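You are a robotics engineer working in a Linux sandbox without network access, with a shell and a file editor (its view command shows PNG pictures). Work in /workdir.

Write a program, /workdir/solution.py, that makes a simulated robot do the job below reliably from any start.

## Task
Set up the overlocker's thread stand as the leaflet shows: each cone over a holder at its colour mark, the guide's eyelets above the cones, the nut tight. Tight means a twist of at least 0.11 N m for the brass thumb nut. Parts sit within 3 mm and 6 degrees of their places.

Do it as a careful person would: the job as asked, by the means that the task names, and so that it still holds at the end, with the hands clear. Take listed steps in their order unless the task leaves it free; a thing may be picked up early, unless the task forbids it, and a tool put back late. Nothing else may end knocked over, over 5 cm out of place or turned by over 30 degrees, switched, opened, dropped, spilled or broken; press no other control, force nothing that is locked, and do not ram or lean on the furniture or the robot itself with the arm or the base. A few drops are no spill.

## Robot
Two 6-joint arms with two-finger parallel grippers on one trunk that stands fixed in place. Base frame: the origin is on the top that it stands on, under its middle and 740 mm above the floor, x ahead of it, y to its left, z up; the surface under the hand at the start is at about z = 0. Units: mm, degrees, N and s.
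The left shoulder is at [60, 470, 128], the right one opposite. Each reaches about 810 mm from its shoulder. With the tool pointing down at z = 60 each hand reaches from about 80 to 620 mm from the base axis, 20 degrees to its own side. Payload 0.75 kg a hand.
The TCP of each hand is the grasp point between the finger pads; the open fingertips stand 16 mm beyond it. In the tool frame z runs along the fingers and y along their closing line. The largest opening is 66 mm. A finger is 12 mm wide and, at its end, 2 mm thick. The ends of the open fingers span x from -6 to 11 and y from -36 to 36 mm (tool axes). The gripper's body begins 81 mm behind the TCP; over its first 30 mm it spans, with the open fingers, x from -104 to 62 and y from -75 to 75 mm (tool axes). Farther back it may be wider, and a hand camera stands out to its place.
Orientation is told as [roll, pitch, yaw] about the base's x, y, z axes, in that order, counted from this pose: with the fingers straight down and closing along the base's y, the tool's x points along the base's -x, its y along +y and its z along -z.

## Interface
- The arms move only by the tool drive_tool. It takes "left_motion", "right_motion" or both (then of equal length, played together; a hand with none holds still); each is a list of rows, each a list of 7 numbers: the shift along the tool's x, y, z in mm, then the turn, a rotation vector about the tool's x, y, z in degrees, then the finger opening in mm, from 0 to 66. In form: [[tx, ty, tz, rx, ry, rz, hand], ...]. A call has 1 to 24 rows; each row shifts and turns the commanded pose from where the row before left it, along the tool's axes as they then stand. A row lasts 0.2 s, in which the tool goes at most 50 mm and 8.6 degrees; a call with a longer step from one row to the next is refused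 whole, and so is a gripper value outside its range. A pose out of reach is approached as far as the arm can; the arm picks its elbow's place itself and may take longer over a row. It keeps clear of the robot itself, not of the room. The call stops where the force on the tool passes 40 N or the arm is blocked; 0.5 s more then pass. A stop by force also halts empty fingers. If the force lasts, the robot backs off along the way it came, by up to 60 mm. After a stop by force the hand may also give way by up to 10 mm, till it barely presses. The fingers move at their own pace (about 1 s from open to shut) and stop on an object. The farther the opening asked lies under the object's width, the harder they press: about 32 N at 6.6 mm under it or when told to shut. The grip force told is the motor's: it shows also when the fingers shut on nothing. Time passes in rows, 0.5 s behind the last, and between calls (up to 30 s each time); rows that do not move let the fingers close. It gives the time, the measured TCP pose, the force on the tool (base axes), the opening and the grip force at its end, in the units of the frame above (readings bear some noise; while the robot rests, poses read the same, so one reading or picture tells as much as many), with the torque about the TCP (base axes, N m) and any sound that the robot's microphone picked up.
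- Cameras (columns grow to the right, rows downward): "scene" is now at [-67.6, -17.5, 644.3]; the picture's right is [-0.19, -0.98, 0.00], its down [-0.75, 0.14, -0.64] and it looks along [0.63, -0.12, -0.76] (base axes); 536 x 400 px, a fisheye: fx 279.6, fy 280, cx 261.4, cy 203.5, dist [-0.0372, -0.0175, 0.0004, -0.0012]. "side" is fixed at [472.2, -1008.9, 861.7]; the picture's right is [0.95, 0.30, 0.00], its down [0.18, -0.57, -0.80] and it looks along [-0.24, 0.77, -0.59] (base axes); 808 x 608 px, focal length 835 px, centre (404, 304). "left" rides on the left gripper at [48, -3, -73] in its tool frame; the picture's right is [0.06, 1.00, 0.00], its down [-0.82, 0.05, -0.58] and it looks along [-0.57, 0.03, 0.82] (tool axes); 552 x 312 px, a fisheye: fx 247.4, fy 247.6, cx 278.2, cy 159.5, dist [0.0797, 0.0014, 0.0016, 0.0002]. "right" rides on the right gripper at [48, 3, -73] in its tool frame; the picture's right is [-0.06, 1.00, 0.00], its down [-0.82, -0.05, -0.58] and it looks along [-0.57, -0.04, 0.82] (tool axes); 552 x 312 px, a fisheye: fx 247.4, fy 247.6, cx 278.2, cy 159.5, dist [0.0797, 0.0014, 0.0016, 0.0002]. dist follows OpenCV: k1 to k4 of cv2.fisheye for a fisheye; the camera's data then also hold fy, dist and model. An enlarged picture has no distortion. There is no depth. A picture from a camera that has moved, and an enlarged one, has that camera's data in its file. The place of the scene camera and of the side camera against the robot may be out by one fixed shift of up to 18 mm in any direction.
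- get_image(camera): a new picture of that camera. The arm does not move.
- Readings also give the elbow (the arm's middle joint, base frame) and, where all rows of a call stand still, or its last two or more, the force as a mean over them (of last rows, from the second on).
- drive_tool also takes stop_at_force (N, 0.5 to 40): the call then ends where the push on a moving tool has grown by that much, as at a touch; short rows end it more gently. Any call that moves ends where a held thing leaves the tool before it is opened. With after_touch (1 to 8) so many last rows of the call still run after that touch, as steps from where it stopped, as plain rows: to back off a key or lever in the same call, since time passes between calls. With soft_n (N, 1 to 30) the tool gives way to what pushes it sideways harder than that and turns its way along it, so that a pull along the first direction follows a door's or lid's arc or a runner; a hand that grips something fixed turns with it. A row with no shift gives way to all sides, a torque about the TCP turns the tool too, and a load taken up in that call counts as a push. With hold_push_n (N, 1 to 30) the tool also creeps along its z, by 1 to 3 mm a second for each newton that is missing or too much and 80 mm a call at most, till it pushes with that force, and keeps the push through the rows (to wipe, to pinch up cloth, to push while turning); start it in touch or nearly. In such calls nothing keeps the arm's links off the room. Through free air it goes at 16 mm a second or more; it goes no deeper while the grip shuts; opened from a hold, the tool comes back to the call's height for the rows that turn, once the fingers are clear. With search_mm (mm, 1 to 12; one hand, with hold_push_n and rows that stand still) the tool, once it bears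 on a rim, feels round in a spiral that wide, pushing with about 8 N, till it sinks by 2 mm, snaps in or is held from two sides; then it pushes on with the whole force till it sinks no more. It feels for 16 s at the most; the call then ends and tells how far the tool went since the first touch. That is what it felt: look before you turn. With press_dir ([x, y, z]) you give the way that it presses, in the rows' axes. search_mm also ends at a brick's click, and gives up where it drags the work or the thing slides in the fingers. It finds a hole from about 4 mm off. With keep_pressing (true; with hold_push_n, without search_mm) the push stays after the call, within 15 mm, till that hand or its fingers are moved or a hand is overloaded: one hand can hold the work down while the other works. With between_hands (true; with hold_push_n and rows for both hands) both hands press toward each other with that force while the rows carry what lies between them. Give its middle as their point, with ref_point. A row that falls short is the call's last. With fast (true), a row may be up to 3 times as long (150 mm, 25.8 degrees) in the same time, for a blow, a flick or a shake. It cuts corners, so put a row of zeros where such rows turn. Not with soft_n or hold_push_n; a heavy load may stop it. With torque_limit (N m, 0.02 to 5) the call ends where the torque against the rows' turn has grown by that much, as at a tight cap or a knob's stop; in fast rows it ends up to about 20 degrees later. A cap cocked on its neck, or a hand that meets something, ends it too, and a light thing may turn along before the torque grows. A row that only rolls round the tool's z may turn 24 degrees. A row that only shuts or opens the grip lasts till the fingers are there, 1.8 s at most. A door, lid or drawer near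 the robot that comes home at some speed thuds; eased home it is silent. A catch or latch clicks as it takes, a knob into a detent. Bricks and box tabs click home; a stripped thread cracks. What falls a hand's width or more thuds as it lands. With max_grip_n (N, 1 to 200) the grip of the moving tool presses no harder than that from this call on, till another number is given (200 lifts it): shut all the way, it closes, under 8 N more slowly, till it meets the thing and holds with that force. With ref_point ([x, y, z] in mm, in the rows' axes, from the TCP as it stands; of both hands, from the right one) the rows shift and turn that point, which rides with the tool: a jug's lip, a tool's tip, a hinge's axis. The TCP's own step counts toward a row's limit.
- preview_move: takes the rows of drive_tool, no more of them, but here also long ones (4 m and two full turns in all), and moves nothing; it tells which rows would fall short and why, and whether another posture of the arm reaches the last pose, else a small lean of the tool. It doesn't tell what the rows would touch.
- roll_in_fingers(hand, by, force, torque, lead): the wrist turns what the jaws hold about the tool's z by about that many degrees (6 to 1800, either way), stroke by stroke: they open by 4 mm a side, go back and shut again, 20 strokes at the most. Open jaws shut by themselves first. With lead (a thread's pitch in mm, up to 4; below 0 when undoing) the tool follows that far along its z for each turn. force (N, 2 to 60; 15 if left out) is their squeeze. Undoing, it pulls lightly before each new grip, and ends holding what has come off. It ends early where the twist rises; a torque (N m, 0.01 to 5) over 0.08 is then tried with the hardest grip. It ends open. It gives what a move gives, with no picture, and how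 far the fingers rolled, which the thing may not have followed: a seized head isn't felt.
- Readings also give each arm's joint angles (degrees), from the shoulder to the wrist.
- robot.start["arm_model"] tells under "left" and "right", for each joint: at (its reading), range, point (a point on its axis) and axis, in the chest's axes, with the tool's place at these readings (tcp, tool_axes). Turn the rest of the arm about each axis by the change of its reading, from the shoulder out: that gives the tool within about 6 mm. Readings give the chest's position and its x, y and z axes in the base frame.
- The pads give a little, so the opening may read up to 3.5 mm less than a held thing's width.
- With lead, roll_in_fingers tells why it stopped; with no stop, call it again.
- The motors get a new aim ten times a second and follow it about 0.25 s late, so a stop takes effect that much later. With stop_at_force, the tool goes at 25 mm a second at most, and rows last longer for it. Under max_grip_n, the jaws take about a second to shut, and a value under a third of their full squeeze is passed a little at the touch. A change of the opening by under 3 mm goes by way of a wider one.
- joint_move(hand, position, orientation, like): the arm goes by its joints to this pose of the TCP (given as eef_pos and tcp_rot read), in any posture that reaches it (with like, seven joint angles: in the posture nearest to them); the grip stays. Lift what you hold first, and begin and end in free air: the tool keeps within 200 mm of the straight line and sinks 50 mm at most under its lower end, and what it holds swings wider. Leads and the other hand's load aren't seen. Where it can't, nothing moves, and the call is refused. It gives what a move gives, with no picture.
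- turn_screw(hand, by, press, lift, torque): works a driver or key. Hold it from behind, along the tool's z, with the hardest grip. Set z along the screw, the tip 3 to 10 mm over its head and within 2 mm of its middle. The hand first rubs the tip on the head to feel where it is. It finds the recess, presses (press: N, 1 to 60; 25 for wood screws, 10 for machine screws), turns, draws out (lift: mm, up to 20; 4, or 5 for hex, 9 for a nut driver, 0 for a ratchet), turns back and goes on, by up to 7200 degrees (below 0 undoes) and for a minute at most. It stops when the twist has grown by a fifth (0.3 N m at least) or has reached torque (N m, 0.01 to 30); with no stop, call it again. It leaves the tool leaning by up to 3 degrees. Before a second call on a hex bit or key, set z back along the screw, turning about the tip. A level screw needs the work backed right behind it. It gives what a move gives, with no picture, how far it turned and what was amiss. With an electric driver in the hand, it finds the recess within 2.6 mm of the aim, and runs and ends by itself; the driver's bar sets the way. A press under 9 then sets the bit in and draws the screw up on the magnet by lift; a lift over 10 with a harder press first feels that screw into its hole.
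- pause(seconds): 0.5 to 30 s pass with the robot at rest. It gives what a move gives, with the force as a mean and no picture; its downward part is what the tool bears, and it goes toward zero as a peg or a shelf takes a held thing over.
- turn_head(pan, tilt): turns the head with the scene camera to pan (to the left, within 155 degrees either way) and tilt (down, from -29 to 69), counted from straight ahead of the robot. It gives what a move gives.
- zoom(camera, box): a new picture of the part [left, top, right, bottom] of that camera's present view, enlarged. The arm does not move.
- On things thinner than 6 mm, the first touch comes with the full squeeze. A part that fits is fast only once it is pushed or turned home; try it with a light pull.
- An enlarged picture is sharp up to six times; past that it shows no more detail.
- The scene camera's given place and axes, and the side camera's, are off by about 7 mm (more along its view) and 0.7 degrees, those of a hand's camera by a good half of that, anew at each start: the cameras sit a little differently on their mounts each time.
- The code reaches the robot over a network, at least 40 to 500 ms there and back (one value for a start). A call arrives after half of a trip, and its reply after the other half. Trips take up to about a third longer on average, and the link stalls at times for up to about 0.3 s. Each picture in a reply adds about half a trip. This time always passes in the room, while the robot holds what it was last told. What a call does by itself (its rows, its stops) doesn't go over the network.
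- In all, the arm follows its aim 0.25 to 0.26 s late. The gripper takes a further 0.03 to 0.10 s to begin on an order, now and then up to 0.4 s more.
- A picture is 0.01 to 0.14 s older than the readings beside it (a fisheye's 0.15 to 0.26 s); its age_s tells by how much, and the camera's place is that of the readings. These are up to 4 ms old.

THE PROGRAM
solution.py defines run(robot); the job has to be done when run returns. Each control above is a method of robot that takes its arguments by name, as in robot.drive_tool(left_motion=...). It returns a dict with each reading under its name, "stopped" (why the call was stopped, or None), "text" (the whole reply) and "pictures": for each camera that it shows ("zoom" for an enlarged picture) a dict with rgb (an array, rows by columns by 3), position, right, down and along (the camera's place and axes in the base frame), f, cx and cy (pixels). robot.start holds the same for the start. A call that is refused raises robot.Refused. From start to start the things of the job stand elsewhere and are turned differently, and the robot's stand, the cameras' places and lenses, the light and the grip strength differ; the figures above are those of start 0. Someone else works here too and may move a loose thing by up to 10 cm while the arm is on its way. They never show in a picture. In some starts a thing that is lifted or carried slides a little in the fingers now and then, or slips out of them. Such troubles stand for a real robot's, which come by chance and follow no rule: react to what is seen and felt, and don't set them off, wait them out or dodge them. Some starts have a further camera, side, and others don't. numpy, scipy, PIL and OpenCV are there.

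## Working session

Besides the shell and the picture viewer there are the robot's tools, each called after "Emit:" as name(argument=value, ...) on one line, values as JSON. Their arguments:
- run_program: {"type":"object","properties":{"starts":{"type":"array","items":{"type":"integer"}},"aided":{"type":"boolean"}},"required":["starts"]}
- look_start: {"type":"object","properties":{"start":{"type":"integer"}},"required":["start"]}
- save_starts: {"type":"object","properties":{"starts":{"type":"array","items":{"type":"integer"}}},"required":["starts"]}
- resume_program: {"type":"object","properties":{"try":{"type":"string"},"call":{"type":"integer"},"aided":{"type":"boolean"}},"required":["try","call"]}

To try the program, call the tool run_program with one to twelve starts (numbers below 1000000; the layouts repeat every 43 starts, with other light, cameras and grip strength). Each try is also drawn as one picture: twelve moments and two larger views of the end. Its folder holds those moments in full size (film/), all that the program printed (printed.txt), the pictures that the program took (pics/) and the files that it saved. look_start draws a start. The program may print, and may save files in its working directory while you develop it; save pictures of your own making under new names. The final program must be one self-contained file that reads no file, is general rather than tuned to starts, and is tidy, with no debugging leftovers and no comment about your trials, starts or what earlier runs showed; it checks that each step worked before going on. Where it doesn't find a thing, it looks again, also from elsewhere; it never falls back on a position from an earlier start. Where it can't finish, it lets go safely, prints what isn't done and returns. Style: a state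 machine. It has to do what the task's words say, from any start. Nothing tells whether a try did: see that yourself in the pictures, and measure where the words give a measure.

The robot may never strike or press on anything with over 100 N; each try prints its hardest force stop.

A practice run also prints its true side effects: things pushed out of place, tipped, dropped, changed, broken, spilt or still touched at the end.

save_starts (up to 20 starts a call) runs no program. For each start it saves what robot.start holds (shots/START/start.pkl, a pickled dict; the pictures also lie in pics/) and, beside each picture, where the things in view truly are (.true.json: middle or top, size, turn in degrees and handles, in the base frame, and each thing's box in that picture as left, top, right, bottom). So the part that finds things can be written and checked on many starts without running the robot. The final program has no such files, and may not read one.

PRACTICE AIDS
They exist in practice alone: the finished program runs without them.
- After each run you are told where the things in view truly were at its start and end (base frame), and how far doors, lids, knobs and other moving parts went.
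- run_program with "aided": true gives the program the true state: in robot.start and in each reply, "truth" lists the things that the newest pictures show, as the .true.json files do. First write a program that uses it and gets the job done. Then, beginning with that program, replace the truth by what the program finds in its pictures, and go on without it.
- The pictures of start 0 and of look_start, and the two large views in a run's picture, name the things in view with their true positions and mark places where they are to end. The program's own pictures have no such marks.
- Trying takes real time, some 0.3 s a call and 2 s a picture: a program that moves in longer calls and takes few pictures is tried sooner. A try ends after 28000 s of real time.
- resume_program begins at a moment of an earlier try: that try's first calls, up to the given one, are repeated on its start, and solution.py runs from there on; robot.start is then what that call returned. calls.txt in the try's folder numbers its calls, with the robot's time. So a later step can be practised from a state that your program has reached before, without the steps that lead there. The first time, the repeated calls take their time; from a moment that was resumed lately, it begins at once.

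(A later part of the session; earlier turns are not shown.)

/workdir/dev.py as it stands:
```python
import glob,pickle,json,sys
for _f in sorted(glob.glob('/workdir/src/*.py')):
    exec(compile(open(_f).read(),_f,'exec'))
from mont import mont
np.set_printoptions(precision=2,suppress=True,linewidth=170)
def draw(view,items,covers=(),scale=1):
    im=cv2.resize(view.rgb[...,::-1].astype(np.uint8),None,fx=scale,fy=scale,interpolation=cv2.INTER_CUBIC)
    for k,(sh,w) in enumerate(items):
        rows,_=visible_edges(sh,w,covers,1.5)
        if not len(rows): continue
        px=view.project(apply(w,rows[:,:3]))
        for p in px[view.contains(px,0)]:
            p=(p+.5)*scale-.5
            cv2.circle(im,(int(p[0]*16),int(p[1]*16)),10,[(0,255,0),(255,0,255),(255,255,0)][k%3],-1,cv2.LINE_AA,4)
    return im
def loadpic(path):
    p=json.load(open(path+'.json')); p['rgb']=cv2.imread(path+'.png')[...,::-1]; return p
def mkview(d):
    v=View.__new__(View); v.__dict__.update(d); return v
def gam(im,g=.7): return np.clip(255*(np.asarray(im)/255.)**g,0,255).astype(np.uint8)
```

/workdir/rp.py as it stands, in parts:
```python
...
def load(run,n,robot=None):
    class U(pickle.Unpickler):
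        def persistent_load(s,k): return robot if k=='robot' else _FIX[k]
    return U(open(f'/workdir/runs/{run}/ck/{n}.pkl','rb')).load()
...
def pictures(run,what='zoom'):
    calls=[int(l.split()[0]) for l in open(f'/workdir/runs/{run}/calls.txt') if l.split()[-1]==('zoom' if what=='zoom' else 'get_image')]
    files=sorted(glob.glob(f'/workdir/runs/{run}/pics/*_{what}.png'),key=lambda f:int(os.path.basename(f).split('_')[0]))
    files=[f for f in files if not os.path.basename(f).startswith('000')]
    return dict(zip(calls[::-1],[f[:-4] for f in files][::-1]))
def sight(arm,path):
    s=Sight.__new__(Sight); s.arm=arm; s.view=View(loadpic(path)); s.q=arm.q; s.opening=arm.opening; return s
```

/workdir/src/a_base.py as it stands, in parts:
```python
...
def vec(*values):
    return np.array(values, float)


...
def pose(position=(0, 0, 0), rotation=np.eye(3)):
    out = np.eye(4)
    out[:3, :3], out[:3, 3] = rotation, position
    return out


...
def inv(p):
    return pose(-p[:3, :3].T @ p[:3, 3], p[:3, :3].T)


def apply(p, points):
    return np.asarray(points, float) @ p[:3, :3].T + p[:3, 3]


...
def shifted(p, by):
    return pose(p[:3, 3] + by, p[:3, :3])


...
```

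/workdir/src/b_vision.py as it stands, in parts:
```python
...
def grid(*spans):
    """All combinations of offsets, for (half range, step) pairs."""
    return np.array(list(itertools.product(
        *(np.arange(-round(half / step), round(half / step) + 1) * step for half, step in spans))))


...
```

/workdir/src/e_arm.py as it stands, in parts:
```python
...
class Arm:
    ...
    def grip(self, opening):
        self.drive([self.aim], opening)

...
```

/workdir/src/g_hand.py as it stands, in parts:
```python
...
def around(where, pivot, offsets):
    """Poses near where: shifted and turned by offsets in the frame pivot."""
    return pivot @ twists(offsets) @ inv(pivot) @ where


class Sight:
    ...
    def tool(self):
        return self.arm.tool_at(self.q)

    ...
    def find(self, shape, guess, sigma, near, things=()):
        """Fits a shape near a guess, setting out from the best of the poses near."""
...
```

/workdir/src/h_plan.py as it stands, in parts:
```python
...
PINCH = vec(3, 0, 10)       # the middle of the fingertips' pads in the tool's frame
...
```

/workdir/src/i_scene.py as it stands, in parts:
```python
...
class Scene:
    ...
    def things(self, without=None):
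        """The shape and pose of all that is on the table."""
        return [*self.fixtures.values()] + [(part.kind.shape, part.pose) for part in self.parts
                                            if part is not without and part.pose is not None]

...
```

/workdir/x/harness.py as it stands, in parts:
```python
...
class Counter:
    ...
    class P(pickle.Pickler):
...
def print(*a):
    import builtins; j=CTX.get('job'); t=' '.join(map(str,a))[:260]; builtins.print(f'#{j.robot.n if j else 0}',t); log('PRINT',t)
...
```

Emit:
run_program(starts=[86,87,88,89,90,92,99,101,102,104,105,106])

```text
start 86: the program ran to its end; ended at 1475 s after 896 calls; force stops 3, the hardest at 40 N; side effects: none; picture: runs/040_start86/film.png
truly, at the start (base frame, mm): white cone holder middle [166.0, 143.0, 20.0], turned 92.0 degrees; white cone holder middle [210.0, 284.0, 20.0], turned -92.0 degrees; white cone holder middle [354.0, 215.0, 20.0], turned -85.0 degrees; white cone holder middle [317.0, 311.0, 20.0], turned 98.0 degrees; yellow thread cone middle [282.0, -354.0, 55.0], turned 110.0 degrees; teal thread cone middle [144.0, -153.0, 55.0], turned 39.0 degrees; black thread cone middle [141.0, -313.0, 55.0], turned -139.0 degrees; red thread cone middle [386.0, -236.0, 55.0], turned -101.0 degrees; silver lower mast middle [440.0, 335.0, 59.0], turned -90.0 degrees; black upper mast middle [440.0, 265.0, 53.0], turned -90.0 degrees; grey thread guide middle [468.0, -51.0, 7.0], turned -95.0 degrees; brass thumb nut middle [391.0, 53.0, 6.0], turned -176.0 degrees; leaflet middle [640.0, -93.0, 133.0], turned -91.0 degrees
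truly, at the end (base frame, mm): white cone holder middle [295.0, -117.0, 36.0], turned 68.0 degrees; white cone holder middle [295.0, 39.0, 36.0], turned -105.0 degrees; white cone holder middle [295.0, -39.0, 36.0], turned -80.0 degrees; white cone holder middle [295.0, 117.0, 36.0], turned 78.0 degrees; yellow thread cone middle [295.0, 116.0, 71.0], turned 152.0 degrees; teal thread cone middle [295.0, 39.0, 71.0], turned 31.0 degrees; black thread cone middle [295.0, -40.0, 71.0], turned 70.0 degrees; red thread cone middle [293.0, -118.0, 71.0], turned -80.0 degrees; silver lower mast middle [355.0, 0.0, 71.0], turned -93.0 degrees; black upper mast middle [355.0, 0.0, 155.0], turned -93.0 degrees; grey thread guide middle [325.0, 0.0, 183.0], turned -89.0 degrees; brass thumb nut middle [355.0, 0.0, 196.0], turned 91.0 degrees
#424 align: the black cone does not sit well in the fingers
#435 set_down: stopped in row 7 (right hand): the force on the tool passed its limit at 40 N (the readings are from after the stop); the commanded pose is now the measured one
#439 carry: stopped in row 10 (right hand): the force on the tool passed its limit at 40 N (the readings are from after the stop); the commanded pose is now the measured one
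#450 set_down: stopped in row 7 (right hand): the force on the tool passed its limit at 40 N (the readings are from after the stop); the commanded pose is now the measured one
#454 carry: stopped in row 4 (right hand): the held thing left the tool; the commanded pose is now the measured one
#896 The thread stand is set up.
#896 end t1474 calls 896 seated 12 troubles {'align': 1, 'set_down': 2, 'carry': 2}

start 87: the program ran to its end; ended at 1295 s after 691 calls; force stops 0; side effects: none; picture: runs/040_start87/film.png
truly, at the start (base frame, mm): white cone holder middle [99.0, 261.0, 20.0], turned 93.0 degrees; white cone holder middle [198.0, 223.0, 20.0], turned -167.0 degrees; white cone holder middle [320.0, 272.0, 20.0], turned -85.0 degrees; white cone holder middle [240.0, 372.0, 20.0], turned -118.0 degrees; yellow thread cone middle [454.0, -283.0, 55.0], turned 62.0 degrees; teal thread cone middle [167.0, -191.0, 55.0], turned 147.0 degrees; black thread cone middle [369.0, -370.0, 55.0], turned -81.0 degrees; red thread cone middle [264.0, -243.0, 55.0], turned -79.0 degrees; silver lower mast middle [440.0, 335.0, 59.0], turned -90.0 degrees; black upper mast middle [440.0, 265.0, 53.0], turned -90.0 degrees; grey thread guide middle [452.0, -13.0, 7.0], turned -95.0 degrees; brass thumb nut middle [432.0, 188.0, 6.0], turned 20.0 degrees; leaflet middle [651.0, 73.0, 133.0], turned -86.0 degrees
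truly, at the end (base frame, mm): white cone holder middle [294.0, 39.0, 36.0], turned 109.0 degrees; white cone holder middle [295.0, -117.0, 36.0], turned -177.0 degrees; white cone holder middle [295.0, -38.0, 36.0], turned -84.0 degrees; white cone holder middle [295.0, 117.0, 36.0], turned -148.0 degrees; yellow thread cone middle [295.0, 118.0, 71.0], turned 105.0 degrees; teal thread cone middle [293.0, 39.0, 71.0], turned 144.0 degrees; black thread cone middle [295.0, -37.0, 71.0], turned -37.0 degrees; red thread cone middle [295.0, -116.0, 71.0], turned -74.0 degrees; silver lower mast middle [355.0, 0.0, 71.0], turned -92.0 degrees; black upper mast middle [355.0, 0.0, 155.0], turned -93.0 degrees; grey thread guide middle [325.0, 0.0, 183.0], turned -89.0 degrees; brass thumb nut middle [355.0, 0.0, 196.0], turned 12.0 degrees
#691 The thread stand is set up.
#691 end t1295 calls 691 seated 12 troubles {}

start 88: the program ran to its end; ended at 1269 s after 744 calls; force stops 0; side effects: none; picture: runs/040_start88/film.png
truly, at the start (base frame, mm): white cone holder middle [308.0, 127.0, 20.0], turned 177.0 degrees; white cone holder middle [311.0, 236.0, 20.0], turned -169.0 degrees; white cone holder middle [385.0, 115.0, 20.0], turned -101.0 degrees; white cone holder middle [402.0, 332.0, 20.0], turned 72.0 degrees; yellow thread cone middle [466.0, -409.0, 55.0], turned 97.0 degrees; teal thread cone middle [147.0, -311.0, 55.0], turned -99.0 degrees; black thread cone middle [357.0, -503.0, 55.0], turned -59.0 degrees; red thread cone middle [293.0, -350.0, 55.0], turned 40.0 degrees; silver lower mast middle [440.0, 235.0, 59.0], turned -90.0 degrees; black upper mast middle [440.0, 165.0, 53.0], turned -90.0 degrees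; grey thread guide middle [473.0, -158.0, 7.0], turned -91.0 degrees; brass thumb nut middle [457.0, 63.0, 6.0], turned 88.0 degrees; leaflet middle [640.0, -15.0, 133.0], turned -93.0 degrees
truly, at the end (base frame, mm): white cone holder middle [295.0, -216.0, 36.0], turned 159.0 degrees; white cone holder middle [294.0, -61.0, 36.0], turned 169.0 degrees; white cone holder middle [295.0, -139.0, 36.0], turned -90.0 degrees; white cone holder middle [294.0, 17.0, 36.0], turned 33.0 degrees; yellow thread cone middle [293.0, 16.0, 71.0], turned 153.0 degrees; teal thread cone middle [293.0, -63.0, 71.0], turned -103.0 degrees; black thread cone middle [294.0, -140.0, 71.0], turned 5.0 degrees; red thread cone middle [294.0, -217.0, 71.0], turned 59.0 degrees; silver lower mast middle [355.0, -100.0, 71.0], turned -93.0 degrees; black upper mast middle [355.0, -100.0, 155.0], turned -94.0 degrees; grey thread guide middle [325.0, -100.0, 183.0], turned -90.0 degrees; brass thumb nut middle [355.0, -100.0, 196.0], turned 6.0 degrees
#744 The thread stand is set up.
#744 end t1269 calls 744 seated 12 troubles {}

start 89: the program ran to its end; ended at 1406 s after 760 calls; force stops 0; side effects: none; picture: runs/040_start89/film.png
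truly, at the start (base frame, mm): white cone holder middle [121.0, 232.0, 20.0], turned -30.0 degrees; white cone holder middle [157.0, 352.0, 20.0], turned 176.0 degrees; white cone holder middle [201.0, 169.0, 20.0], turned -170.0 degrees; white cone holder middle [206.0, 281.0, 20.0], turned -157.0 degrees; yellow thread cone middle [259.0, -465.0, 55.0], turned 140.0 degrees; teal thread cone middle [12.0, -240.0, 55.0], turned 50.0 degrees; black thread cone middle [100.0, -329.0, 55.0], turned -101.0 degrees; red thread cone middle [230.0, -327.0, 55.0], turned -64.0 degrees; silver lower mast middle [290.0, 285.0, 59.0], turned -90.0 degrees; black upper mast middle [290.0, 215.0, 53.0], turned -90.0 degrees; grey thread guide middle [285.0, -96.0, 7.0], turned -87.0 degrees; brass thumb nut middle [264.0, 118.0, 6.0], turned 81.0 degrees; leaflet middle [486.0, -110.0, 133.0], turned -93.0 degrees
truly, at the end (base frame, mm): white cone holder middle [145.0, -89.0, 36.0], turned -52.0 degrees; white cone holder middle [145.0, 67.0, 36.0], turned 164.0 degrees; white cone holder middle [145.0, -167.0, 36.0], turned -175.0 degrees; white cone holder middle [145.0, -11.0, 36.0], turned 173.0 degrees; yellow thread cone middle [144.0, 67.0, 71.0], turned -137.0 degrees; teal thread cone middle [144.0, -11.0, 71.0], turned 26.0 degrees; black thread cone middle [145.0, -89.0, 71.0], turned -94.0 degrees; red thread cone middle [144.0, -168.0, 71.0], turned -26.0 degrees; silver lower mast middle [205.0, -50.0, 71.0], turned -90.0 degrees; black upper mast middle [205.0, -50.0, 155.0], turned -93.0 degrees; grey thread guide middle [175.0, -50.0, 183.0], turned -90.0 degrees; brass thumb nut middle [205.0, -50.0, 196.0], turned -35.0 degrees
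#760 The thread stand is set up.
#760 end t1406 calls 760 seated 12 troubles {}

start 90: the program ran to its end; ended at 1227 s after 777 calls; force stops 0; side effects: none; picture: runs/040_start90/film.png
truly, at the start (base frame, mm): white cone holder middle [144.0, 35.0, 20.0], turned 17.0 degrees; white cone holder middle [248.0, 172.0, 20.0], turned 102.0 degrees; white cone holder middle [317.0, 218.0, 20.0], turned -84.0 degrees; white cone holder middle [176.0, 261.0, 20.0], turned 51.0 degrees; yellow thread cone middle [401.0, -502.0, 55.0], turned 100.0 degrees; teal thread cone middle [83.0, -279.0, 55.0], turned -15.0 degrees; black thread cone middle [188.0, -397.0, 55.0], turned -64.0 degrees; red thread cone middle [257.0, -313.0, 55.0], turned 92.0 degrees; silver lower mast middle [440.0, 235.0, 59.0], turned -90.0 degrees; black upper mast middle [440.0, 165.0, 53.0], turned -90.0 degrees; grey thread guide middle [456.0, -125.0, 7.0], turned -106.0 degrees; brass thumb nut middle [414.0, 100.0, 6.0], turned -70.0 degrees; leaflet middle [663.0, -90.0, 133.0], turned -89.0 degrees
truly, at the end (base frame, mm): white cone holder middle [295.0, -217.0, 36.0], turned -17.0 degrees; white cone holder middle [295.0, -138.0, 36.0], turned 95.0 degrees; white cone holder middle [295.0, -62.0, 36.0], turned -108.0 degrees; white cone holder middle [295.0, 17.0, 36.0], turned 49.0 degrees; yellow thread cone middle [295.0, 17.0, 71.0], turned 171.0 degrees; teal thread cone middle [295.0, -62.0, 71.0], turned -47.0 degrees; black thread cone middle [296.0, -139.0, 71.0], turned -38.0 degrees; red thread cone middle [295.0, -217.0, 71.0], turned 100.0 degrees; silver lower mast middle [355.0, -100.0, 71.0], turned -93.0 degrees; black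 upper mast middle [355.0, -100.0, 155.0], turned -92.0 degrees; grey thread guide middle [325.0, -100.0, 183.0], turned -89.0 degrees; brass thumb nut middle [355.0, -100.0, 196.0], turned -109.0 degrees
#367 carry: stopped in row 9 (right hand): the held thing left the tool; the commanded pose is now the measured one
#777 The thread stand is set up.
#777 end t1227 calls 777 seated 12 troubles {'carry': 1}

start 92: the program ran to its end; ended at 1475 s after 760 calls; force stops 0; side effects: none; picture: runs/040_start92/film.png
truly, at the start (base frame, mm): white cone holder middle [110.0, 209.0, 20.0], turned -65.0 degrees; white cone holder middle [0.0, 239.0, 20.0], turned 159.0 degrees; white cone holder middle [216.0, 203.0, 20.0], turned -127.0 degrees; white cone holder middle [146.0, 316.0, 20.0], turned 58.0 degrees; yellow thread cone middle [427.0, -424.0, 55.0], turned -1.0 degrees; teal thread cone middle [84.0, -236.0, 55.0], turned 97.0 degrees; black thread cone middle [193.0, -458.0, 55.0], turned -98.0 degrees; red thread cone middle [202.0, -297.0, 55.0], turned -25.0 degrees; silver lower mast middle [340.0, 285.0, 59.0], turned -90.0 degrees; black upper mast middle [340.0, 215.0, 53.0], turned -90.0 degrees; grey thread guide middle [343.0, -92.0, 7.0], turned -86.0 degrees; brass thumb nut middle [346.0, 136.0, 6.0], turned -57.0 degrees; leaflet middle [528.0, 48.0, 133.0], turned -96.0 degrees
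truly, at the end (base frame, mm): white cone holder middle [195.0, -89.0, 36.0], turned -77.0 degrees; white cone holder middle [195.0, -11.0, 36.0], turned -162.0 degrees; white cone holder middle [195.0, -166.0, 36.0], turned -147.0 degrees; white cone holder middle [195.0, 67.0, 36.0], turned 44.0 degrees; yellow thread cone middle [195.0, 67.0, 71.0], turned 67.0 degrees; teal thread cone middle [194.0, -12.0, 71.0], turned 86.0 degrees; black thread cone middle [194.0, -89.0, 71.0], turned -35.0 degrees; red thread cone middle [195.0, -166.0, 71.0], turned -9.0 degrees; silver lower mast middle [255.0, -50.0, 71.0], turned -93.0 degrees; black upper mast middle [255.0, -50.0, 155.0], turned -92.0 degrees; grey thread guide middle [226.0, -50.0, 183.0], turned -90.0 degrees; brass thumb nut middle [255.0, -50.0, 196.0], turned -65.0 degrees
#512 fetch: the fingers miss the guide
#760 The thread stand is set up.
#760 end t1474 calls 760 seated 12 troubles {'fetch': 1}

start 99: the program ran to its end; ended at 1432 s after 793 calls; force stops 0; side effects: none; picture: runs/040_start99/film.png
truly, at the start (base frame, mm): white cone holder middle [120.0, 9.0, 20.0], turned 93.0 degrees; white cone holder middle [190.0, 108.0, 20.0], turned -2.0 degrees; white cone holder middle [355.0, 37.0, 20.0], turned -22.0 degrees; white cone holder middle [270.0, 202.0, 20.0], turned -115.0 degrees; yellow thread cone middle [434.0, -452.0, 55.0], turned -49.0 degrees; teal thread cone middle [167.0, -271.0, 55.0], turned 169.0 degrees; black thread cone middle [215.0, -308.0, 55.0], turned -48.0 degrees; red thread cone middle [343.0, -368.0, 55.0], turned 96.0 degrees; silver lower mast middle [440.0, 185.0, 59.0], turned -90.0 degrees; black upper mast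 middle [440.0, 115.0, 53.0], turned -90.0 degrees; grey thread guide middle [460.0, -180.0, 7.0], turned -86.0 degrees; brass thumb nut middle [474.0, -5.0, 6.0], turned -127.0 degrees; leaflet middle [634.0, -160.0, 133.0], turned -86.0 degrees
truly, at the end (base frame, mm): white cone holder middle [296.0, -189.0, 36.0], turned 75.0 degrees; white cone holder middle [295.0, -112.0, 36.0], turned -34.0 degrees; white cone holder middle [295.0, -267.0, 36.0], turned -43.0 degrees; white cone holder middle [295.0, -33.0, 36.0], turned -131.0 degrees; yellow thread cone middle [294.0, -33.0, 71.0], turned 10.0 degrees; teal thread cone middle [295.0, -113.0, 71.0], turned 115.0 degrees; black thread cone middle [295.0, -190.0, 71.0], turned -42.0 degrees; red thread cone middle [294.0, -268.0, 71.0], turned 130.0 degrees; silver lower mast middle [355.0, -150.0, 71.0], turned -87.0 degrees; black upper mast middle [355.0, -150.0, 155.0], turned -85.0 degrees; grey thread guide middle [325.0, -150.0, 183.0], turned -90.0 degrees; brass thumb nut middle [355.0, -150.0, 196.0], turned -162.0 degrees
#86 fetch: the holder is not where it was
#793 The thread stand is set up.
#793 end t1432 calls 793 seated 12 troubles {'fetch': 1}

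start 101: the program ran to its end; ended at 1362 s after 745 calls; force stops 0; side effects: none; picture: runs/040_start101/film.png
truly, at the start (base frame, mm): white cone holder middle [232.0, 222.0, 20.0], turned -152.0 degrees; white cone holder middle [208.0, 307.0, 20.0], turned 61.0 degrees; white cone holder middle [334.0, 244.0, 20.0], turned -96.0 degrees; white cone holder middle [363.0, 318.0, 20.0], turned -60.0 degrees; yellow thread cone middle [286.0, -324.0, 55.0], turned 138.0 degrees; teal thread cone middle [174.0, -163.0, 55.0], turned 8.0 degrees; black thread cone middle [113.0, -301.0, 55.0], turned 50.0 degrees; red thread cone middle [426.0, -248.0, 55.0], turned -103.0 degrees; silver lower mast middle [440.0, 335.0, 59.0], turned -90.0 degrees; black upper mast middle [440.0, 265.0, 53.0], turned -90.0 degrees; grey thread guide middle [446.0, 22.0, 7.0], turned -89.0 degrees; brass thumb nut middle [426.0, 199.0, 6.0], turned -106.0 degrees; leaflet middle [623.0, -57.0, 133.0], turned -95.0 degrees
truly, at the end (base frame, mm): white cone holder middle [295.0, -38.0, 36.0], turned -135.0 degrees; white cone holder middle [294.0, 117.0, 36.0], turned 55.0 degrees; white cone holder middle [295.0, 39.0, 36.0], turned -120.0 degrees; white cone holder middle [295.0, -117.0, 36.0], turned -91.0 degrees; yellow thread cone middle [293.0, 116.0, 71.0], turned 177.0 degrees; teal thread cone middle [294.0, 39.0, 71.0], turned 3.0 degrees; black thread cone middle [295.0, -37.0, 71.0], turned 36.0 degrees; red thread cone middle [295.0, -117.0, 71.0], turned -80.0 degrees; silver lower mast middle [355.0, 0.0, 71.0], turned -91.0 degrees; black upper mast middle [355.0, 0.0, 155.0], turned -88.0 degrees; grey thread guide middle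 [325.0, 1.0, 183.0], turned -90.0 degrees; brass thumb nut middle [355.0, 0.0, 196.0], turned -97.0 degrees
#745 The thread stand is set up.
#745 end t1362 calls 745 seated 12 troubles {}

start 102: the program ran to its end; ended at 1118 s after 727 calls; force stops 0; side effects: none; picture: runs/040_start102/film.png
truly, at the start (base frame, mm): white cone holder middle [188.0, 221.0, 20.0], turned -80.0 degrees; white cone holder middle [118.0, 307.0, 20.0], turned -60.0 degrees; white cone holder middle [269.0, 369.0, 20.0], turned 90.0 degrees; white cone holder middle [348.0, 422.0, 20.0], turned 134.0 degrees; yellow thread cone middle [320.0, -315.0, 55.0], turned -18.0 degrees; teal thread cone middle [143.0, -56.0, 55.0], turned 166.0 degrees; black thread cone middle [174.0, -290.0, 55.0], turned -81.0 degrees; red thread cone middle [409.0, -192.0, 55.0], turned -88.0 degrees; silver lower mast middle [440.0, 435.0, 59.0], turned -90.0 degrees; black upper mast middle [440.0, 365.0, 53.0], turned -90.0 degrees; grey thread guide middle [466.0, -11.0, 7.0], turned -80.0 degrees; brass thumb nut middle [436.0, 174.0, 6.0], turned 116.0 degrees
truly, at the end (base frame, mm): white cone holder middle [295.0, 60.0, 36.0], turned -108.0 degrees; white cone holder middle [295.0, 139.0, 36.0], turned -47.0 degrees; white cone holder middle [295.0, -17.0, 36.0], turned 51.0 degrees; white cone holder middle [296.0, 217.0, 36.0], turned 25.0 degrees; yellow thread cone middle [295.0, 218.0, 71.0], turned 60.0 degrees; teal thread cone middle [295.0, 139.0, 71.0], turned -166.0 degrees; black thread cone middle [295.0, 61.0, 71.0], turned -71.0 degrees; red thread cone middle [294.0, -18.0, 71.0], turned -61.0 degrees; silver lower mast middle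 [355.0, 100.0, 71.0], turned -93.0 degrees; black upper mast middle [355.0, 100.0, 155.0], turned -95.0 degrees; grey thread guide middle [326.0, 100.0, 183.0], turned -91.0 degrees; brass thumb nut middle [355.0, 100.0, 196.0], turned -1.0 degrees
#727 The thread stand is set up.
#727 end t1118 calls 727 seated 12 troubles {}

start 104: the program ran to its end; ended at 1213 s after 748 calls; force stops 0; side effects: none; picture: runs/040_start104/film.png
truly, at the start (base frame, mm): white cone holder middle [121.0, 81.0, 20.0], turned 143.0 degrees; white cone holder middle [243.0, 183.0, 20.0], turned 42.0 degrees; white cone holder middle [385.0, 164.0, 20.0], turned -117.0 degrees; white cone holder middle [323.0, 283.0, 20.0], turned -61.0 degrees; yellow thread cone middle [422.0, -408.0, 55.0], turned 30.0 degrees; teal thread cone middle [159.0, -183.0, 55.0], turned -77.0 degrees; black thread cone middle [104.0, -300.0, 55.0], turned 143.0 degrees; red thread cone middle [293.0, -337.0, 55.0], turned 56.0 degrees; silver lower mast middle [440.0, 285.0, 59.0], turned -90.0 degrees; black upper mast middle [440.0, 215.0, 53.0], turned -90.0 degrees; grey thread guide middle [470.0, -106.0, 7.0], turned -95.0 degrees; brass thumb nut middle [452.0, 120.0, 6.0], turned -67.0 degrees; leaflet middle [636.0, -94.0, 133.0], turned -90.0 degrees
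truly, at the end (base frame, mm): white cone holder middle [294.0, -167.0, 36.0], turned 119.0 degrees; white cone holder middle [295.0, -89.0, 36.0], turned 64.0 degrees; white cone holder middle [294.0, 67.0, 36.0], turned -83.0 degrees; white cone holder middle [294.0, -11.0, 36.0], turned -89.0 degrees; yellow thread cone middle [295.0, 67.0, 71.0], turned 95.0 degrees; teal thread cone middle [294.0, -12.0, 71.0], turned -88.0 degrees; black thread cone middle [293.0, -90.0, 71.0], turned 121.0 degrees; red thread cone middle [294.0, -167.0, 71.0], turned 78.0 degrees; silver lower mast middle [355.0, -50.0, 71.0], turned -93.0 degrees; black upper mast middle [355.0, -50.0, 155.0], turned -90.0 degrees; grey thread guide middle [325.0, -50.0, 183.0], turned -90.0 degrees; brass thumb nut middle [355.0, -50.0, 196.0], turned -159.0 degrees
#514 carry: stopped in row 7 (right hand): the held thing left the tool; the commanded pose is now the measured one
#748 The thread stand is set up.
#748 end t1213 calls 748 seated 12 troubles {'carry': 1}

start 105: the program ran to its end; ended at 1164 s after 730 calls; force stops 0; side effects: none; picture: runs/040_start105/film.png
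truly, at the start (base frame, mm): white cone holder middle [218.0, 300.0, 20.0], turned -69.0 degrees; white cone holder middle [229.0, 455.0, 20.0], turned -157.0 degrees; white cone holder middle [354.0, 365.0, 20.0], turned 91.0 degrees; white cone holder middle [355.0, 456.0, 20.0], turned -144.0 degrees; yellow thread cone middle [305.0, -352.0, 55.0], turned -141.0 degrees; teal thread cone middle [155.0, -111.0, 55.0], turned 179.0 degrees; black thread cone middle [163.0, -330.0, 55.0], turned -123.0 degrees; red thread cone middle [304.0, -237.0, 55.0], turned -123.0 degrees; silver lower mast middle [440.0, 385.0, 59.0], turned -90.0 degrees; black upper mast middle [440.0, 315.0, 53.0], turned -90.0 degrees; grey thread guide middle [426.0, -16.0, 7.0], turned -94.0 degrees; brass thumb nut middle [292.0, 320.0, 6.0], turned -152.0 degrees; leaflet middle [619.0, 98.0, 133.0], turned -82.0 degrees
truly, at the end (base frame, mm): white cone holder middle [294.0, -67.0, 36.0], turned -89.0 degrees; white cone holder middle [294.0, 167.0, 36.0], turned 143.0 degrees; white cone holder middle [295.0, 89.0, 36.0], turned 68.0 degrees; white cone holder middle [295.0, 10.0, 36.0], turned 108.0 degrees; yellow thread cone middle [295.0, 168.0, 71.0], turned -82.0 degrees; teal thread cone middle [295.0, 88.0, 71.0], turned -163.0 degrees; black thread cone middle [294.0, 10.0, 71.0], turned -114.0 degrees; red thread cone middle [295.0, -68.0, 71.0], turned -109.0 degrees; silver lower mast middle [355.0, 50.0, 71.0], turned -93.0 degrees; black upper mast middle [355.0, 50.0, 155.0], turned -94.0 degrees; grey thread guide middle [326.0, 50.0, 183.0], turned -90.0 degrees; brass thumb nut middle [355.0, 50.0, 196.0], turned 169.0 degrees
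#112 fetch: the holder is not where it was
#730 The thread stand is set up.
#730 end t1164 calls 730 seated 12 troubles {'fetch': 1}

start 106: the program ran to its end; ended at 1523 s after 744 calls; force stops 0; side effects: none; picture: runs/040_start106/film.png
truly, at the start (base frame, mm): white cone holder middle [124.0, 235.0, 20.0], turned -12.0 degrees; white cone holder middle [131.0, 310.0, 20.0], turned -2.0 degrees; white cone holder middle [290.0, 306.0, 20.0], turned 105.0 degrees; white cone holder middle [214.0, 291.0, 20.0], turned -71.0 degrees; yellow thread cone middle [371.0, -356.0, 55.0], turned -77.0 degrees; teal thread cone middle [31.0, -130.0, 55.0], turned -73.0 degrees; black thread cone middle [60.0, -251.0, 55.0], turned -107.0 degrees; red thread cone middle [239.0, -281.0, 55.0], turned 24.0 degrees; silver lower mast middle [390.0, 285.0, 59.0], turned -90.0 degrees; black upper mast middle [390.0, 215.0, 53.0], turned -90.0 degrees; grey thread guide middle [392.0, -94.0, 7.0], turned -92.0 degrees; brass thumb nut middle [383.0, 84.0, 6.0], turned 74.0 degrees; leaflet middle [586.0, 11.0, 133.0], turned -97.0 degrees
truly, at the end (base frame, mm): white cone holder middle [245.0, -167.0, 36.0], turned 6.0 degrees; white cone holder middle [245.0, 67.0, 36.0], turned 4.0 degrees; white cone holder middle [245.0, -11.0, 36.0], turned 87.0 degrees; white cone holder middle [244.0, -89.0, 36.0], turned -61.0 degrees; yellow thread cone middle [244.0, 66.0, 71.0], turned -26.0 degrees; teal thread cone middle [245.0, -11.0, 71.0], turned -85.0 degrees; black thread cone middle [246.0, -89.0, 71.0], turned -134.0 degrees; red thread cone middle [244.0, -168.0, 71.0], turned 37.0 degrees; silver lower mast middle [305.0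, -50.0, 71.0], turned -93.0 degrees; black upper mast middle [305.0, -50.0, 155.0], turned -93.0 degrees; grey thread guide middle [275.0, -50.0, 183.0], turned -90.0 degrees; brass thumb nut middle [305.0, -50.0, 196.0], turned -47.0 degrees
#197 fetch: the holder is not where it was
#744 The thread stand is set up.
#744 end t1522 calls 744 seated 12 troubles {'fetch': 1}
```

```bash
cd /workdir && grep -n "" runs/040_start86/log.txt | awk '/#40[0-9] t/{f=1} f{print; n++} n>95{exit}' | cut -c1-200; cat lv.py
```

```text
256:#402 t612 r669 check
257:   find#404 scteal 0.94 n272 [ 0.19  0.66 -0.01  0.32  0.01 -0.95]
258:   move#405 r 3 [ 295. -520.  250.] err [-1.2  1.3  1.9] slack 204 g 65.8
259:   HEAD#408 teal cone 0.98 n291 [  0.39  -0.41  -0.02   0.02  -0.08 -45.49]
260:#408 t620 r678 take_stock
261:#409 t620 r680 choose
262:#409 t620 r680 fetch cblack right lean 0 turn 118 from [ 140. -313.    0.] to [296. -38.  16.] 
263:   move#411 r 3 [ 142. -310.  150.] err [ 0.4  0.7 -0.9] slack 322 g 65.8
264:   find#413 scblack 1.00 n309 [-1.    1.06 -0.01  0.19  0.07  1.05]
265:   move#414 r 2 [ 142. -307.  102.] err [-0.9  0.9  0.1] slack 360 g 65.8
266:   creep True calls 2 [-0.09  2.45  7.91] -> [0.89 0.49 2.11]
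267:   lower 2.1 [ 143.2 -308.7   94.4] F [-0.4 -1.8  5.4] g 65.8
268:   move#419 r 1 [ 143. -309.  126.] err [ 0.5 -2.   0.5] slack 340 g 20.9
269:#419 t638 r692 carry
270:   move#420 r 3 [297. -35. 184.] err [ 0.4 -2.2  8.3] slack 51 g 20.6
271:#420 t645 r701 align
272:   find#422 scblack 0.30 n85 [-4.7  12.71 -2.54  5.7   2.85 -0.02]
273:   find#424 scblack 0.61 n118 [-18.09  38.39 -27.12  16.43   7.93  -1.12]
274:PRINT align: the black cone does not sit well in the fingers
275:#424 t648 r707 recover
276:#427 t651 r710 set_aside
277:#427 t651 r710 carry
278:   move#428 r 3 [ 196. -147.  108.] err [ 6.9  5.2 16.8] slack 208 g 20.6
279:#428 t656 r716 align
280:   find#430 scblack 0.31 n84 [-3.02  9.17 -4.34  3.85  1.51 -0.09]
281:   find#432 scblack 0.53 n60 [-18.39  34.11  -9.72  20.47  13.74 -10.19]
282:   stand True [-0.35  0.1   0.06 -0.01  0.08  0.02]
283:#434 t661 r726 set_down
284:   !! 435 drive_tool stopped in row 7 (right hand): the force on the tool passed its limit at 40 N (the readings are from after the stop); the commanded pose is now the measured one []
285:PRINT set_down: stopped in row 7 (right hand): the force on the tool passed its limit at 40 N (the readings are from after the stop); the commanded pose is now the measured one
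286:#435 t663 r729 recover
287:#438 t666 r732 set_aside
288:#438 t666 r733 carry
289:   !! 439 drive_tool stopped in row 10 (right hand): the force on the tool passed its limit at 40 N (the readings are from after the stop); the commanded pose is now the measured one []
290:PRINT carry: stopped in row 10 (right hand): the force on the tool passed its limit at 40 N (the readings are from after the stop); the commanded pose is now the measured one
291:#439 t670 r736 recover
292:#442 t672 r738 set_aside
293:#442 t672 r739 carry
294:   move#443 r 3 [196. -97. 108.] err [ 3.2  8.6 16.8] slack 166 g 20.9
295:#443 t676 r742 align
296:   find#445 scblack 0.22 n67 [-3.86  7.75  4.02  4.54  2.22  0.04]
297:   find#447 scblack 0.24 n32 [ -5.27  18.52 -25.15  12.38   3.98  -0.02]
298:   stand True [ 0.02 -0.38 -0.06 -0.02 -0.04 -0.04]
299:#449 t681 r753 set_down
300:   !! 450 drive_tool stopped in row 7 (right hand): the force on the tool passed its limit at 40 N (the readings are from after the stop); the commanded pose is now the measured one []
301:PRINT set_down: stopped in row 7 (right hand): the force on the tool passed its limit at 40 N (the readings are from after the stop); the commanded pose is now the measured one
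302:#450 t684 r756 recover
303:#453 t686 r760 set_aside
304:#453 t686 r760 carry
305:   !! 454 drive_tool stopped in row 4 (right hand): the held thing left the tool; the commanded pose is now the measured one []
306:PRINT carry: stopped in row 4 (right hand): the held thing left the tool; the commanded pose is now the measured one
307:#454 t688 r762 recover
308:   move#460 r 1 [195. -73. 124.] err [-0.8 -0.2 -0.5] slack 143 g 15.9
309:   move#461 r 1 [194. -73. 153.] err [-0.4 -0.6 -1.6] slack 130 g 66.1
310:#461 t698 r770 survey
311:   move#462 r 3 [ 295. -520.  250.] err [-0.7  1.5 -3. ] slack 207 g 66.1
312:#464 t704 r776 take_stock
313:   scene finds#471 cblack [(0.64, -35.0, -416.0, 0.0, -84)]
314:   scene fallen#474 cblack 2 1.00 [ 192. -226.   29.] axis [ 0.31  0.95 -0.08]
315:#474 t704 r798 choose
316:#474 t704 r802 fetch cblack right lean 54 turn 345 from [ 192. -226.   29.] to [ 195. -275.    0.] RELAY axis [ 0.31  0.95 -0.08] -> [0. 0. 1.] pinch [ 0.  0. 30.]
317:   move#476 r 3 [ 204. -136.   89.] err [-1.8  0.9 -5.3] slack 102 g 66.1
318:   find#478 scblack 0.97 n228 [ 0.74 -0.79  0.58  0.2   0.41  1.31]
319:   move#479 r 2 [ 205. -186.   39.] err [-0.  -1.9 -1.9] slack 161 g 66.1
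320:   creep True calls 1 [0.78 0.44 5.96] -> [0.29 0.43 2.58]
321:   lower 2.6 [ 204.3 -189.3   29.5] F [-2.1 -8.2  2.7] g 66.1
322:   move#483 r 1 [ 205. -190.   61.] err [-1.7 -0.7 -1.5] slack 157 g 52.5
323:#483 t731 r821 carry
324:   move#485 r 3 [ 196. -279.   51.] err [ 0.9 -0.8  0.5] slack 418 g 52.5
325:#485 t738 r831 align
326:   find#487 scblack 0.88 n145 [ 0.41  0.44 -0.68  0.27 -0.39  0.59]
327:   stand False [0. 0. 0. 0. 0. 0.]
328:#489 t741 r837 set_down
329:   move#490 r 1 [ 199. -279.   43.] err [-0.4  1.1 -0.8] slack 424 g 52.5
330:   lower 8.4 [ 2.13 -1.65  0.24 -0.09 -0.65 -0.36] F [-6.9 -3.9 24.4] g 52.2
331:#491 t745 r842 release
332:   move#494 r 1 [ 201. -292.   50.] err [-0.1 -0.5  0.3] slack 419 g 66.1
333:   move#495 r 1 [ 212. -337.   83.] err [-1.5  0.1 -0.5] slack 400 g 66.1
334:#495 t751 r847 survey
335:   move#497 r 3 [ 295. -520.  250.] err [ 1.  -1.1 -2.5] slack 204 g 66.1
336:#499 t760 r856 take_stock
337:#500 t760 r857 choose
338:#500 t760 r858 fetch cblack right lean 10 turn -65 from [ 195. -275.    0.] to [296. -38.  16.] 
339:   move#502 r 3 [ 190. -282.  149.] err [-1.3 -1.1 -1.6] slack 316 g 66.1
340:   find#504 scblack 0.99 n324 [ 2.24 -1.3  -0.57 -0.09 -0.01  0.88]
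341:   move#505 r 2 [ 196. -271.  102.] err [ 0.2 -1.1 -0.1] slack 343 g 66.1
342:   creep True calls 1 [ 0.96 -0.03  7.85] -> [ 0.61 -0.25  3.18]
343:   lower 3.2 [ 195.5 -272.2   94.2] F [-2.8  0.1  4. ] g 66.1
344:   move#509 r 1 [ 195. -272.  126.] err [-0.5 -1.2  0.1] slack 324 g 43.8
345:#509 t776 r871 carry
346:   move#510 r 3 [296. -38. 185.] err [ 1.3  0.8 -0.1] slack 82 g 43.8
347:#510 t782 r878 align
348:   find#512 scblack 0.92 n273 [ 0.44 -0.26  0.41 -0.28 -0.14 -0.54]
349:   stand True [-0.1   0.27 -0.11  0.03 -0.    0.05]
350:#514 t785 r890 insert
351:   move#515 r 1 [296. -38. 184.] err [-1.8 -0.8 -0.7] slack 82 g 43.8
from dev import *
def shape_of(n): 
    if n.startswith('mate'): return MATES[GUIDE if 'guide' in n else NUT]
    return CONES[n[2:]].shape if n.startswith('sc') else globals()[n[1:]].shape if n[0]=='s' else globals()[n]
def views(run): return pickle.load(open(f'/workdir/runs/{run}/views.pkl','rb'))
def vw(d):
    v=mkview(d['view']); v.rgb=v.rgb.astype(np.float32); v.tones=cv2.GaussianBlur(v.rgb,(0,0),.7)+24; return v
if __name__=='__main__':
    V={d['n']:d for d in views(sys.argv[1])}; ims=[]
    for a in sys.argv[2:]:
        d=V[int(a.rstrip('r'))]; v=vw(d); v.rgb=gam(v.rgb,.75).astype(np.float32)
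        im=draw(v,[] if a[-1]=='r' else [(shape_of(d['name']),inv(d['cam'])@d['pose'])],[(finger_solids(d['opening']),inv(d['mount']))]); ims.append(cv2.resize(im,(500,500),interpolation=cv2.INTER_AREA))
    while len(ims)%3: ims.append(0*ims[0])
    cv2.imwrite('/workdir/v/lv.png',np.vstack([np.hstack(ims[i:i+3]) for i in range(0,len(ims),3)])); print(im.shape)
```

```bash
cd /workdir && python3 lv.py 040_start86 422r 424 430r 432 445r 447
```

```text
(552, 552, 3)
```

View /workdir/v/lv.png

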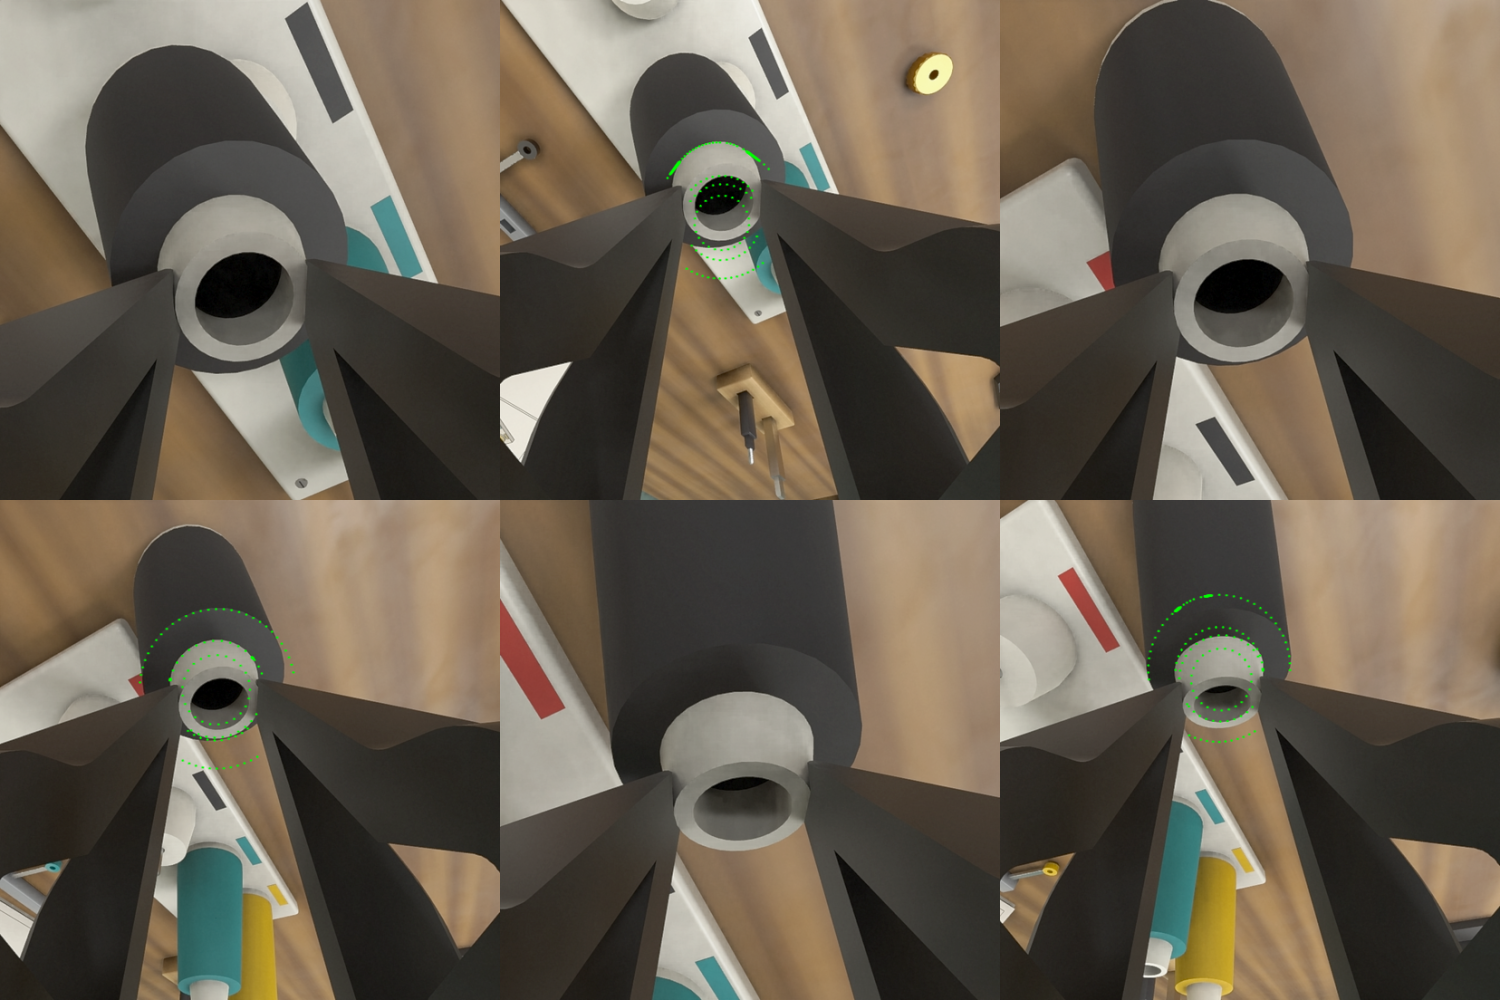

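```bash
cd /workdir && rm -rf src_old6 && cp -r src src_old6 && cat > t70.py <<'E'
from rp import *
import time
run='040_start86'; P=pictures(run)
ims=[]
for ck,n in ((420,423),(428,431),(443,446)):
    job,_=load(run,ck); arm=job.grip.arm; kind=job.part.kind
    s=sight(arm,P[n]); guess=arm.tool@job.held; pivot=s.tool@pose(PINCH); res=[]; t=time.time()
    for slide,swing in itertools.product((0,12,24),(0,20,-20,40,-40,60,-60)):
        g=around(shifted(guess,-slide*guess[:3,2]),pivot,vec(0,0,0,0,swing)[None])[0]
        near=around(g,pivot,grid((9,1.5),(0,1),(6,1.5),(0,1),(10,2.5)))
        f=s.find(kind.shape,g,[8]*6,near,job.scene.things(job.part))
        res.append((f.support,slide,swing,f))
    res.sort(key=lambda r:-r[0]); print(ck,time.time()-t)
    for r in res[:5]:
        h=inv(s.tool)@r[3].pose
        print('  ',round(r[0],2),r[1],r[2],r[3].count,'pinch on part',apply(inv(h),PINCH).round(1),'axis',h[:3,2].round(2))
E
python3 t70.py
```

```text
420 3.818633794784546
   0.62 24 -20 131 pinch on part [ -3.2   1.8 109.4] axis [ 0.22 -0.04 -0.97]
   0.62 24 0 129 pinch on part [ -3.2   1.8 109.5] axis [ 0.22 -0.04 -0.98]
   0.54 12 -20 59 pinch on part [ -2.4   3.1 106.2] axis [ 0.3   0.03 -0.95]
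   0.45 12 0 100 pinch on part [-2.2  0.8 99.1] axis [ 0.19 -0.02 -0.98]
   0.4 12 -40 46 pinch on part [-1.9  3.3 98.6] axis [ 0.45  0.01 -0.89]
428 3.257239818572998
   0.56 12 -20 63 pinch on part [ -2.4   3.6 101. ] axis [ 0.4  -0.02 -0.92]
   0.5 24 -20 57 pinch on part [ -2.1   3.5 106.1] axis [ 0.26  0.01 -0.97]
   0.45 24 0 108 pinch on part [ -2.1   1.7 110.4] axis [ 0.12 -0.03 -0.99]
   0.42 24 20 137 pinch on part [  0.4  -0.9 112.7] axis [-0.16  0.04 -0.99]
   0.34 24 -60 57 pinch on part [ -1.1   2.9 112.2] axis [ 0.81  0.   -0.58]
443 3.715914726257324
   0.9 24 40 170 pinch on part [  1.5  -2.  112. ] axis [-0.46  0.04 -0.89]
   0.61 24 20 130 pinch on part [  1.7  -2.3 113.2] axis [-0.39  0.02 -0.92]
   0.42 24 0 106 pinch on part [  0.2  -0.7 112.9] axis [-0.26 -0.02 -0.97]
   0.41 12 40 67 pinch on part [  5.9 -11.5  97.6] axis [-0.66 -0.   -0.75]
   0.39 0 40 73 pinch on part [ 4.9 -7.3 85.3] axis [-0.59  0.01 -0.81]
```

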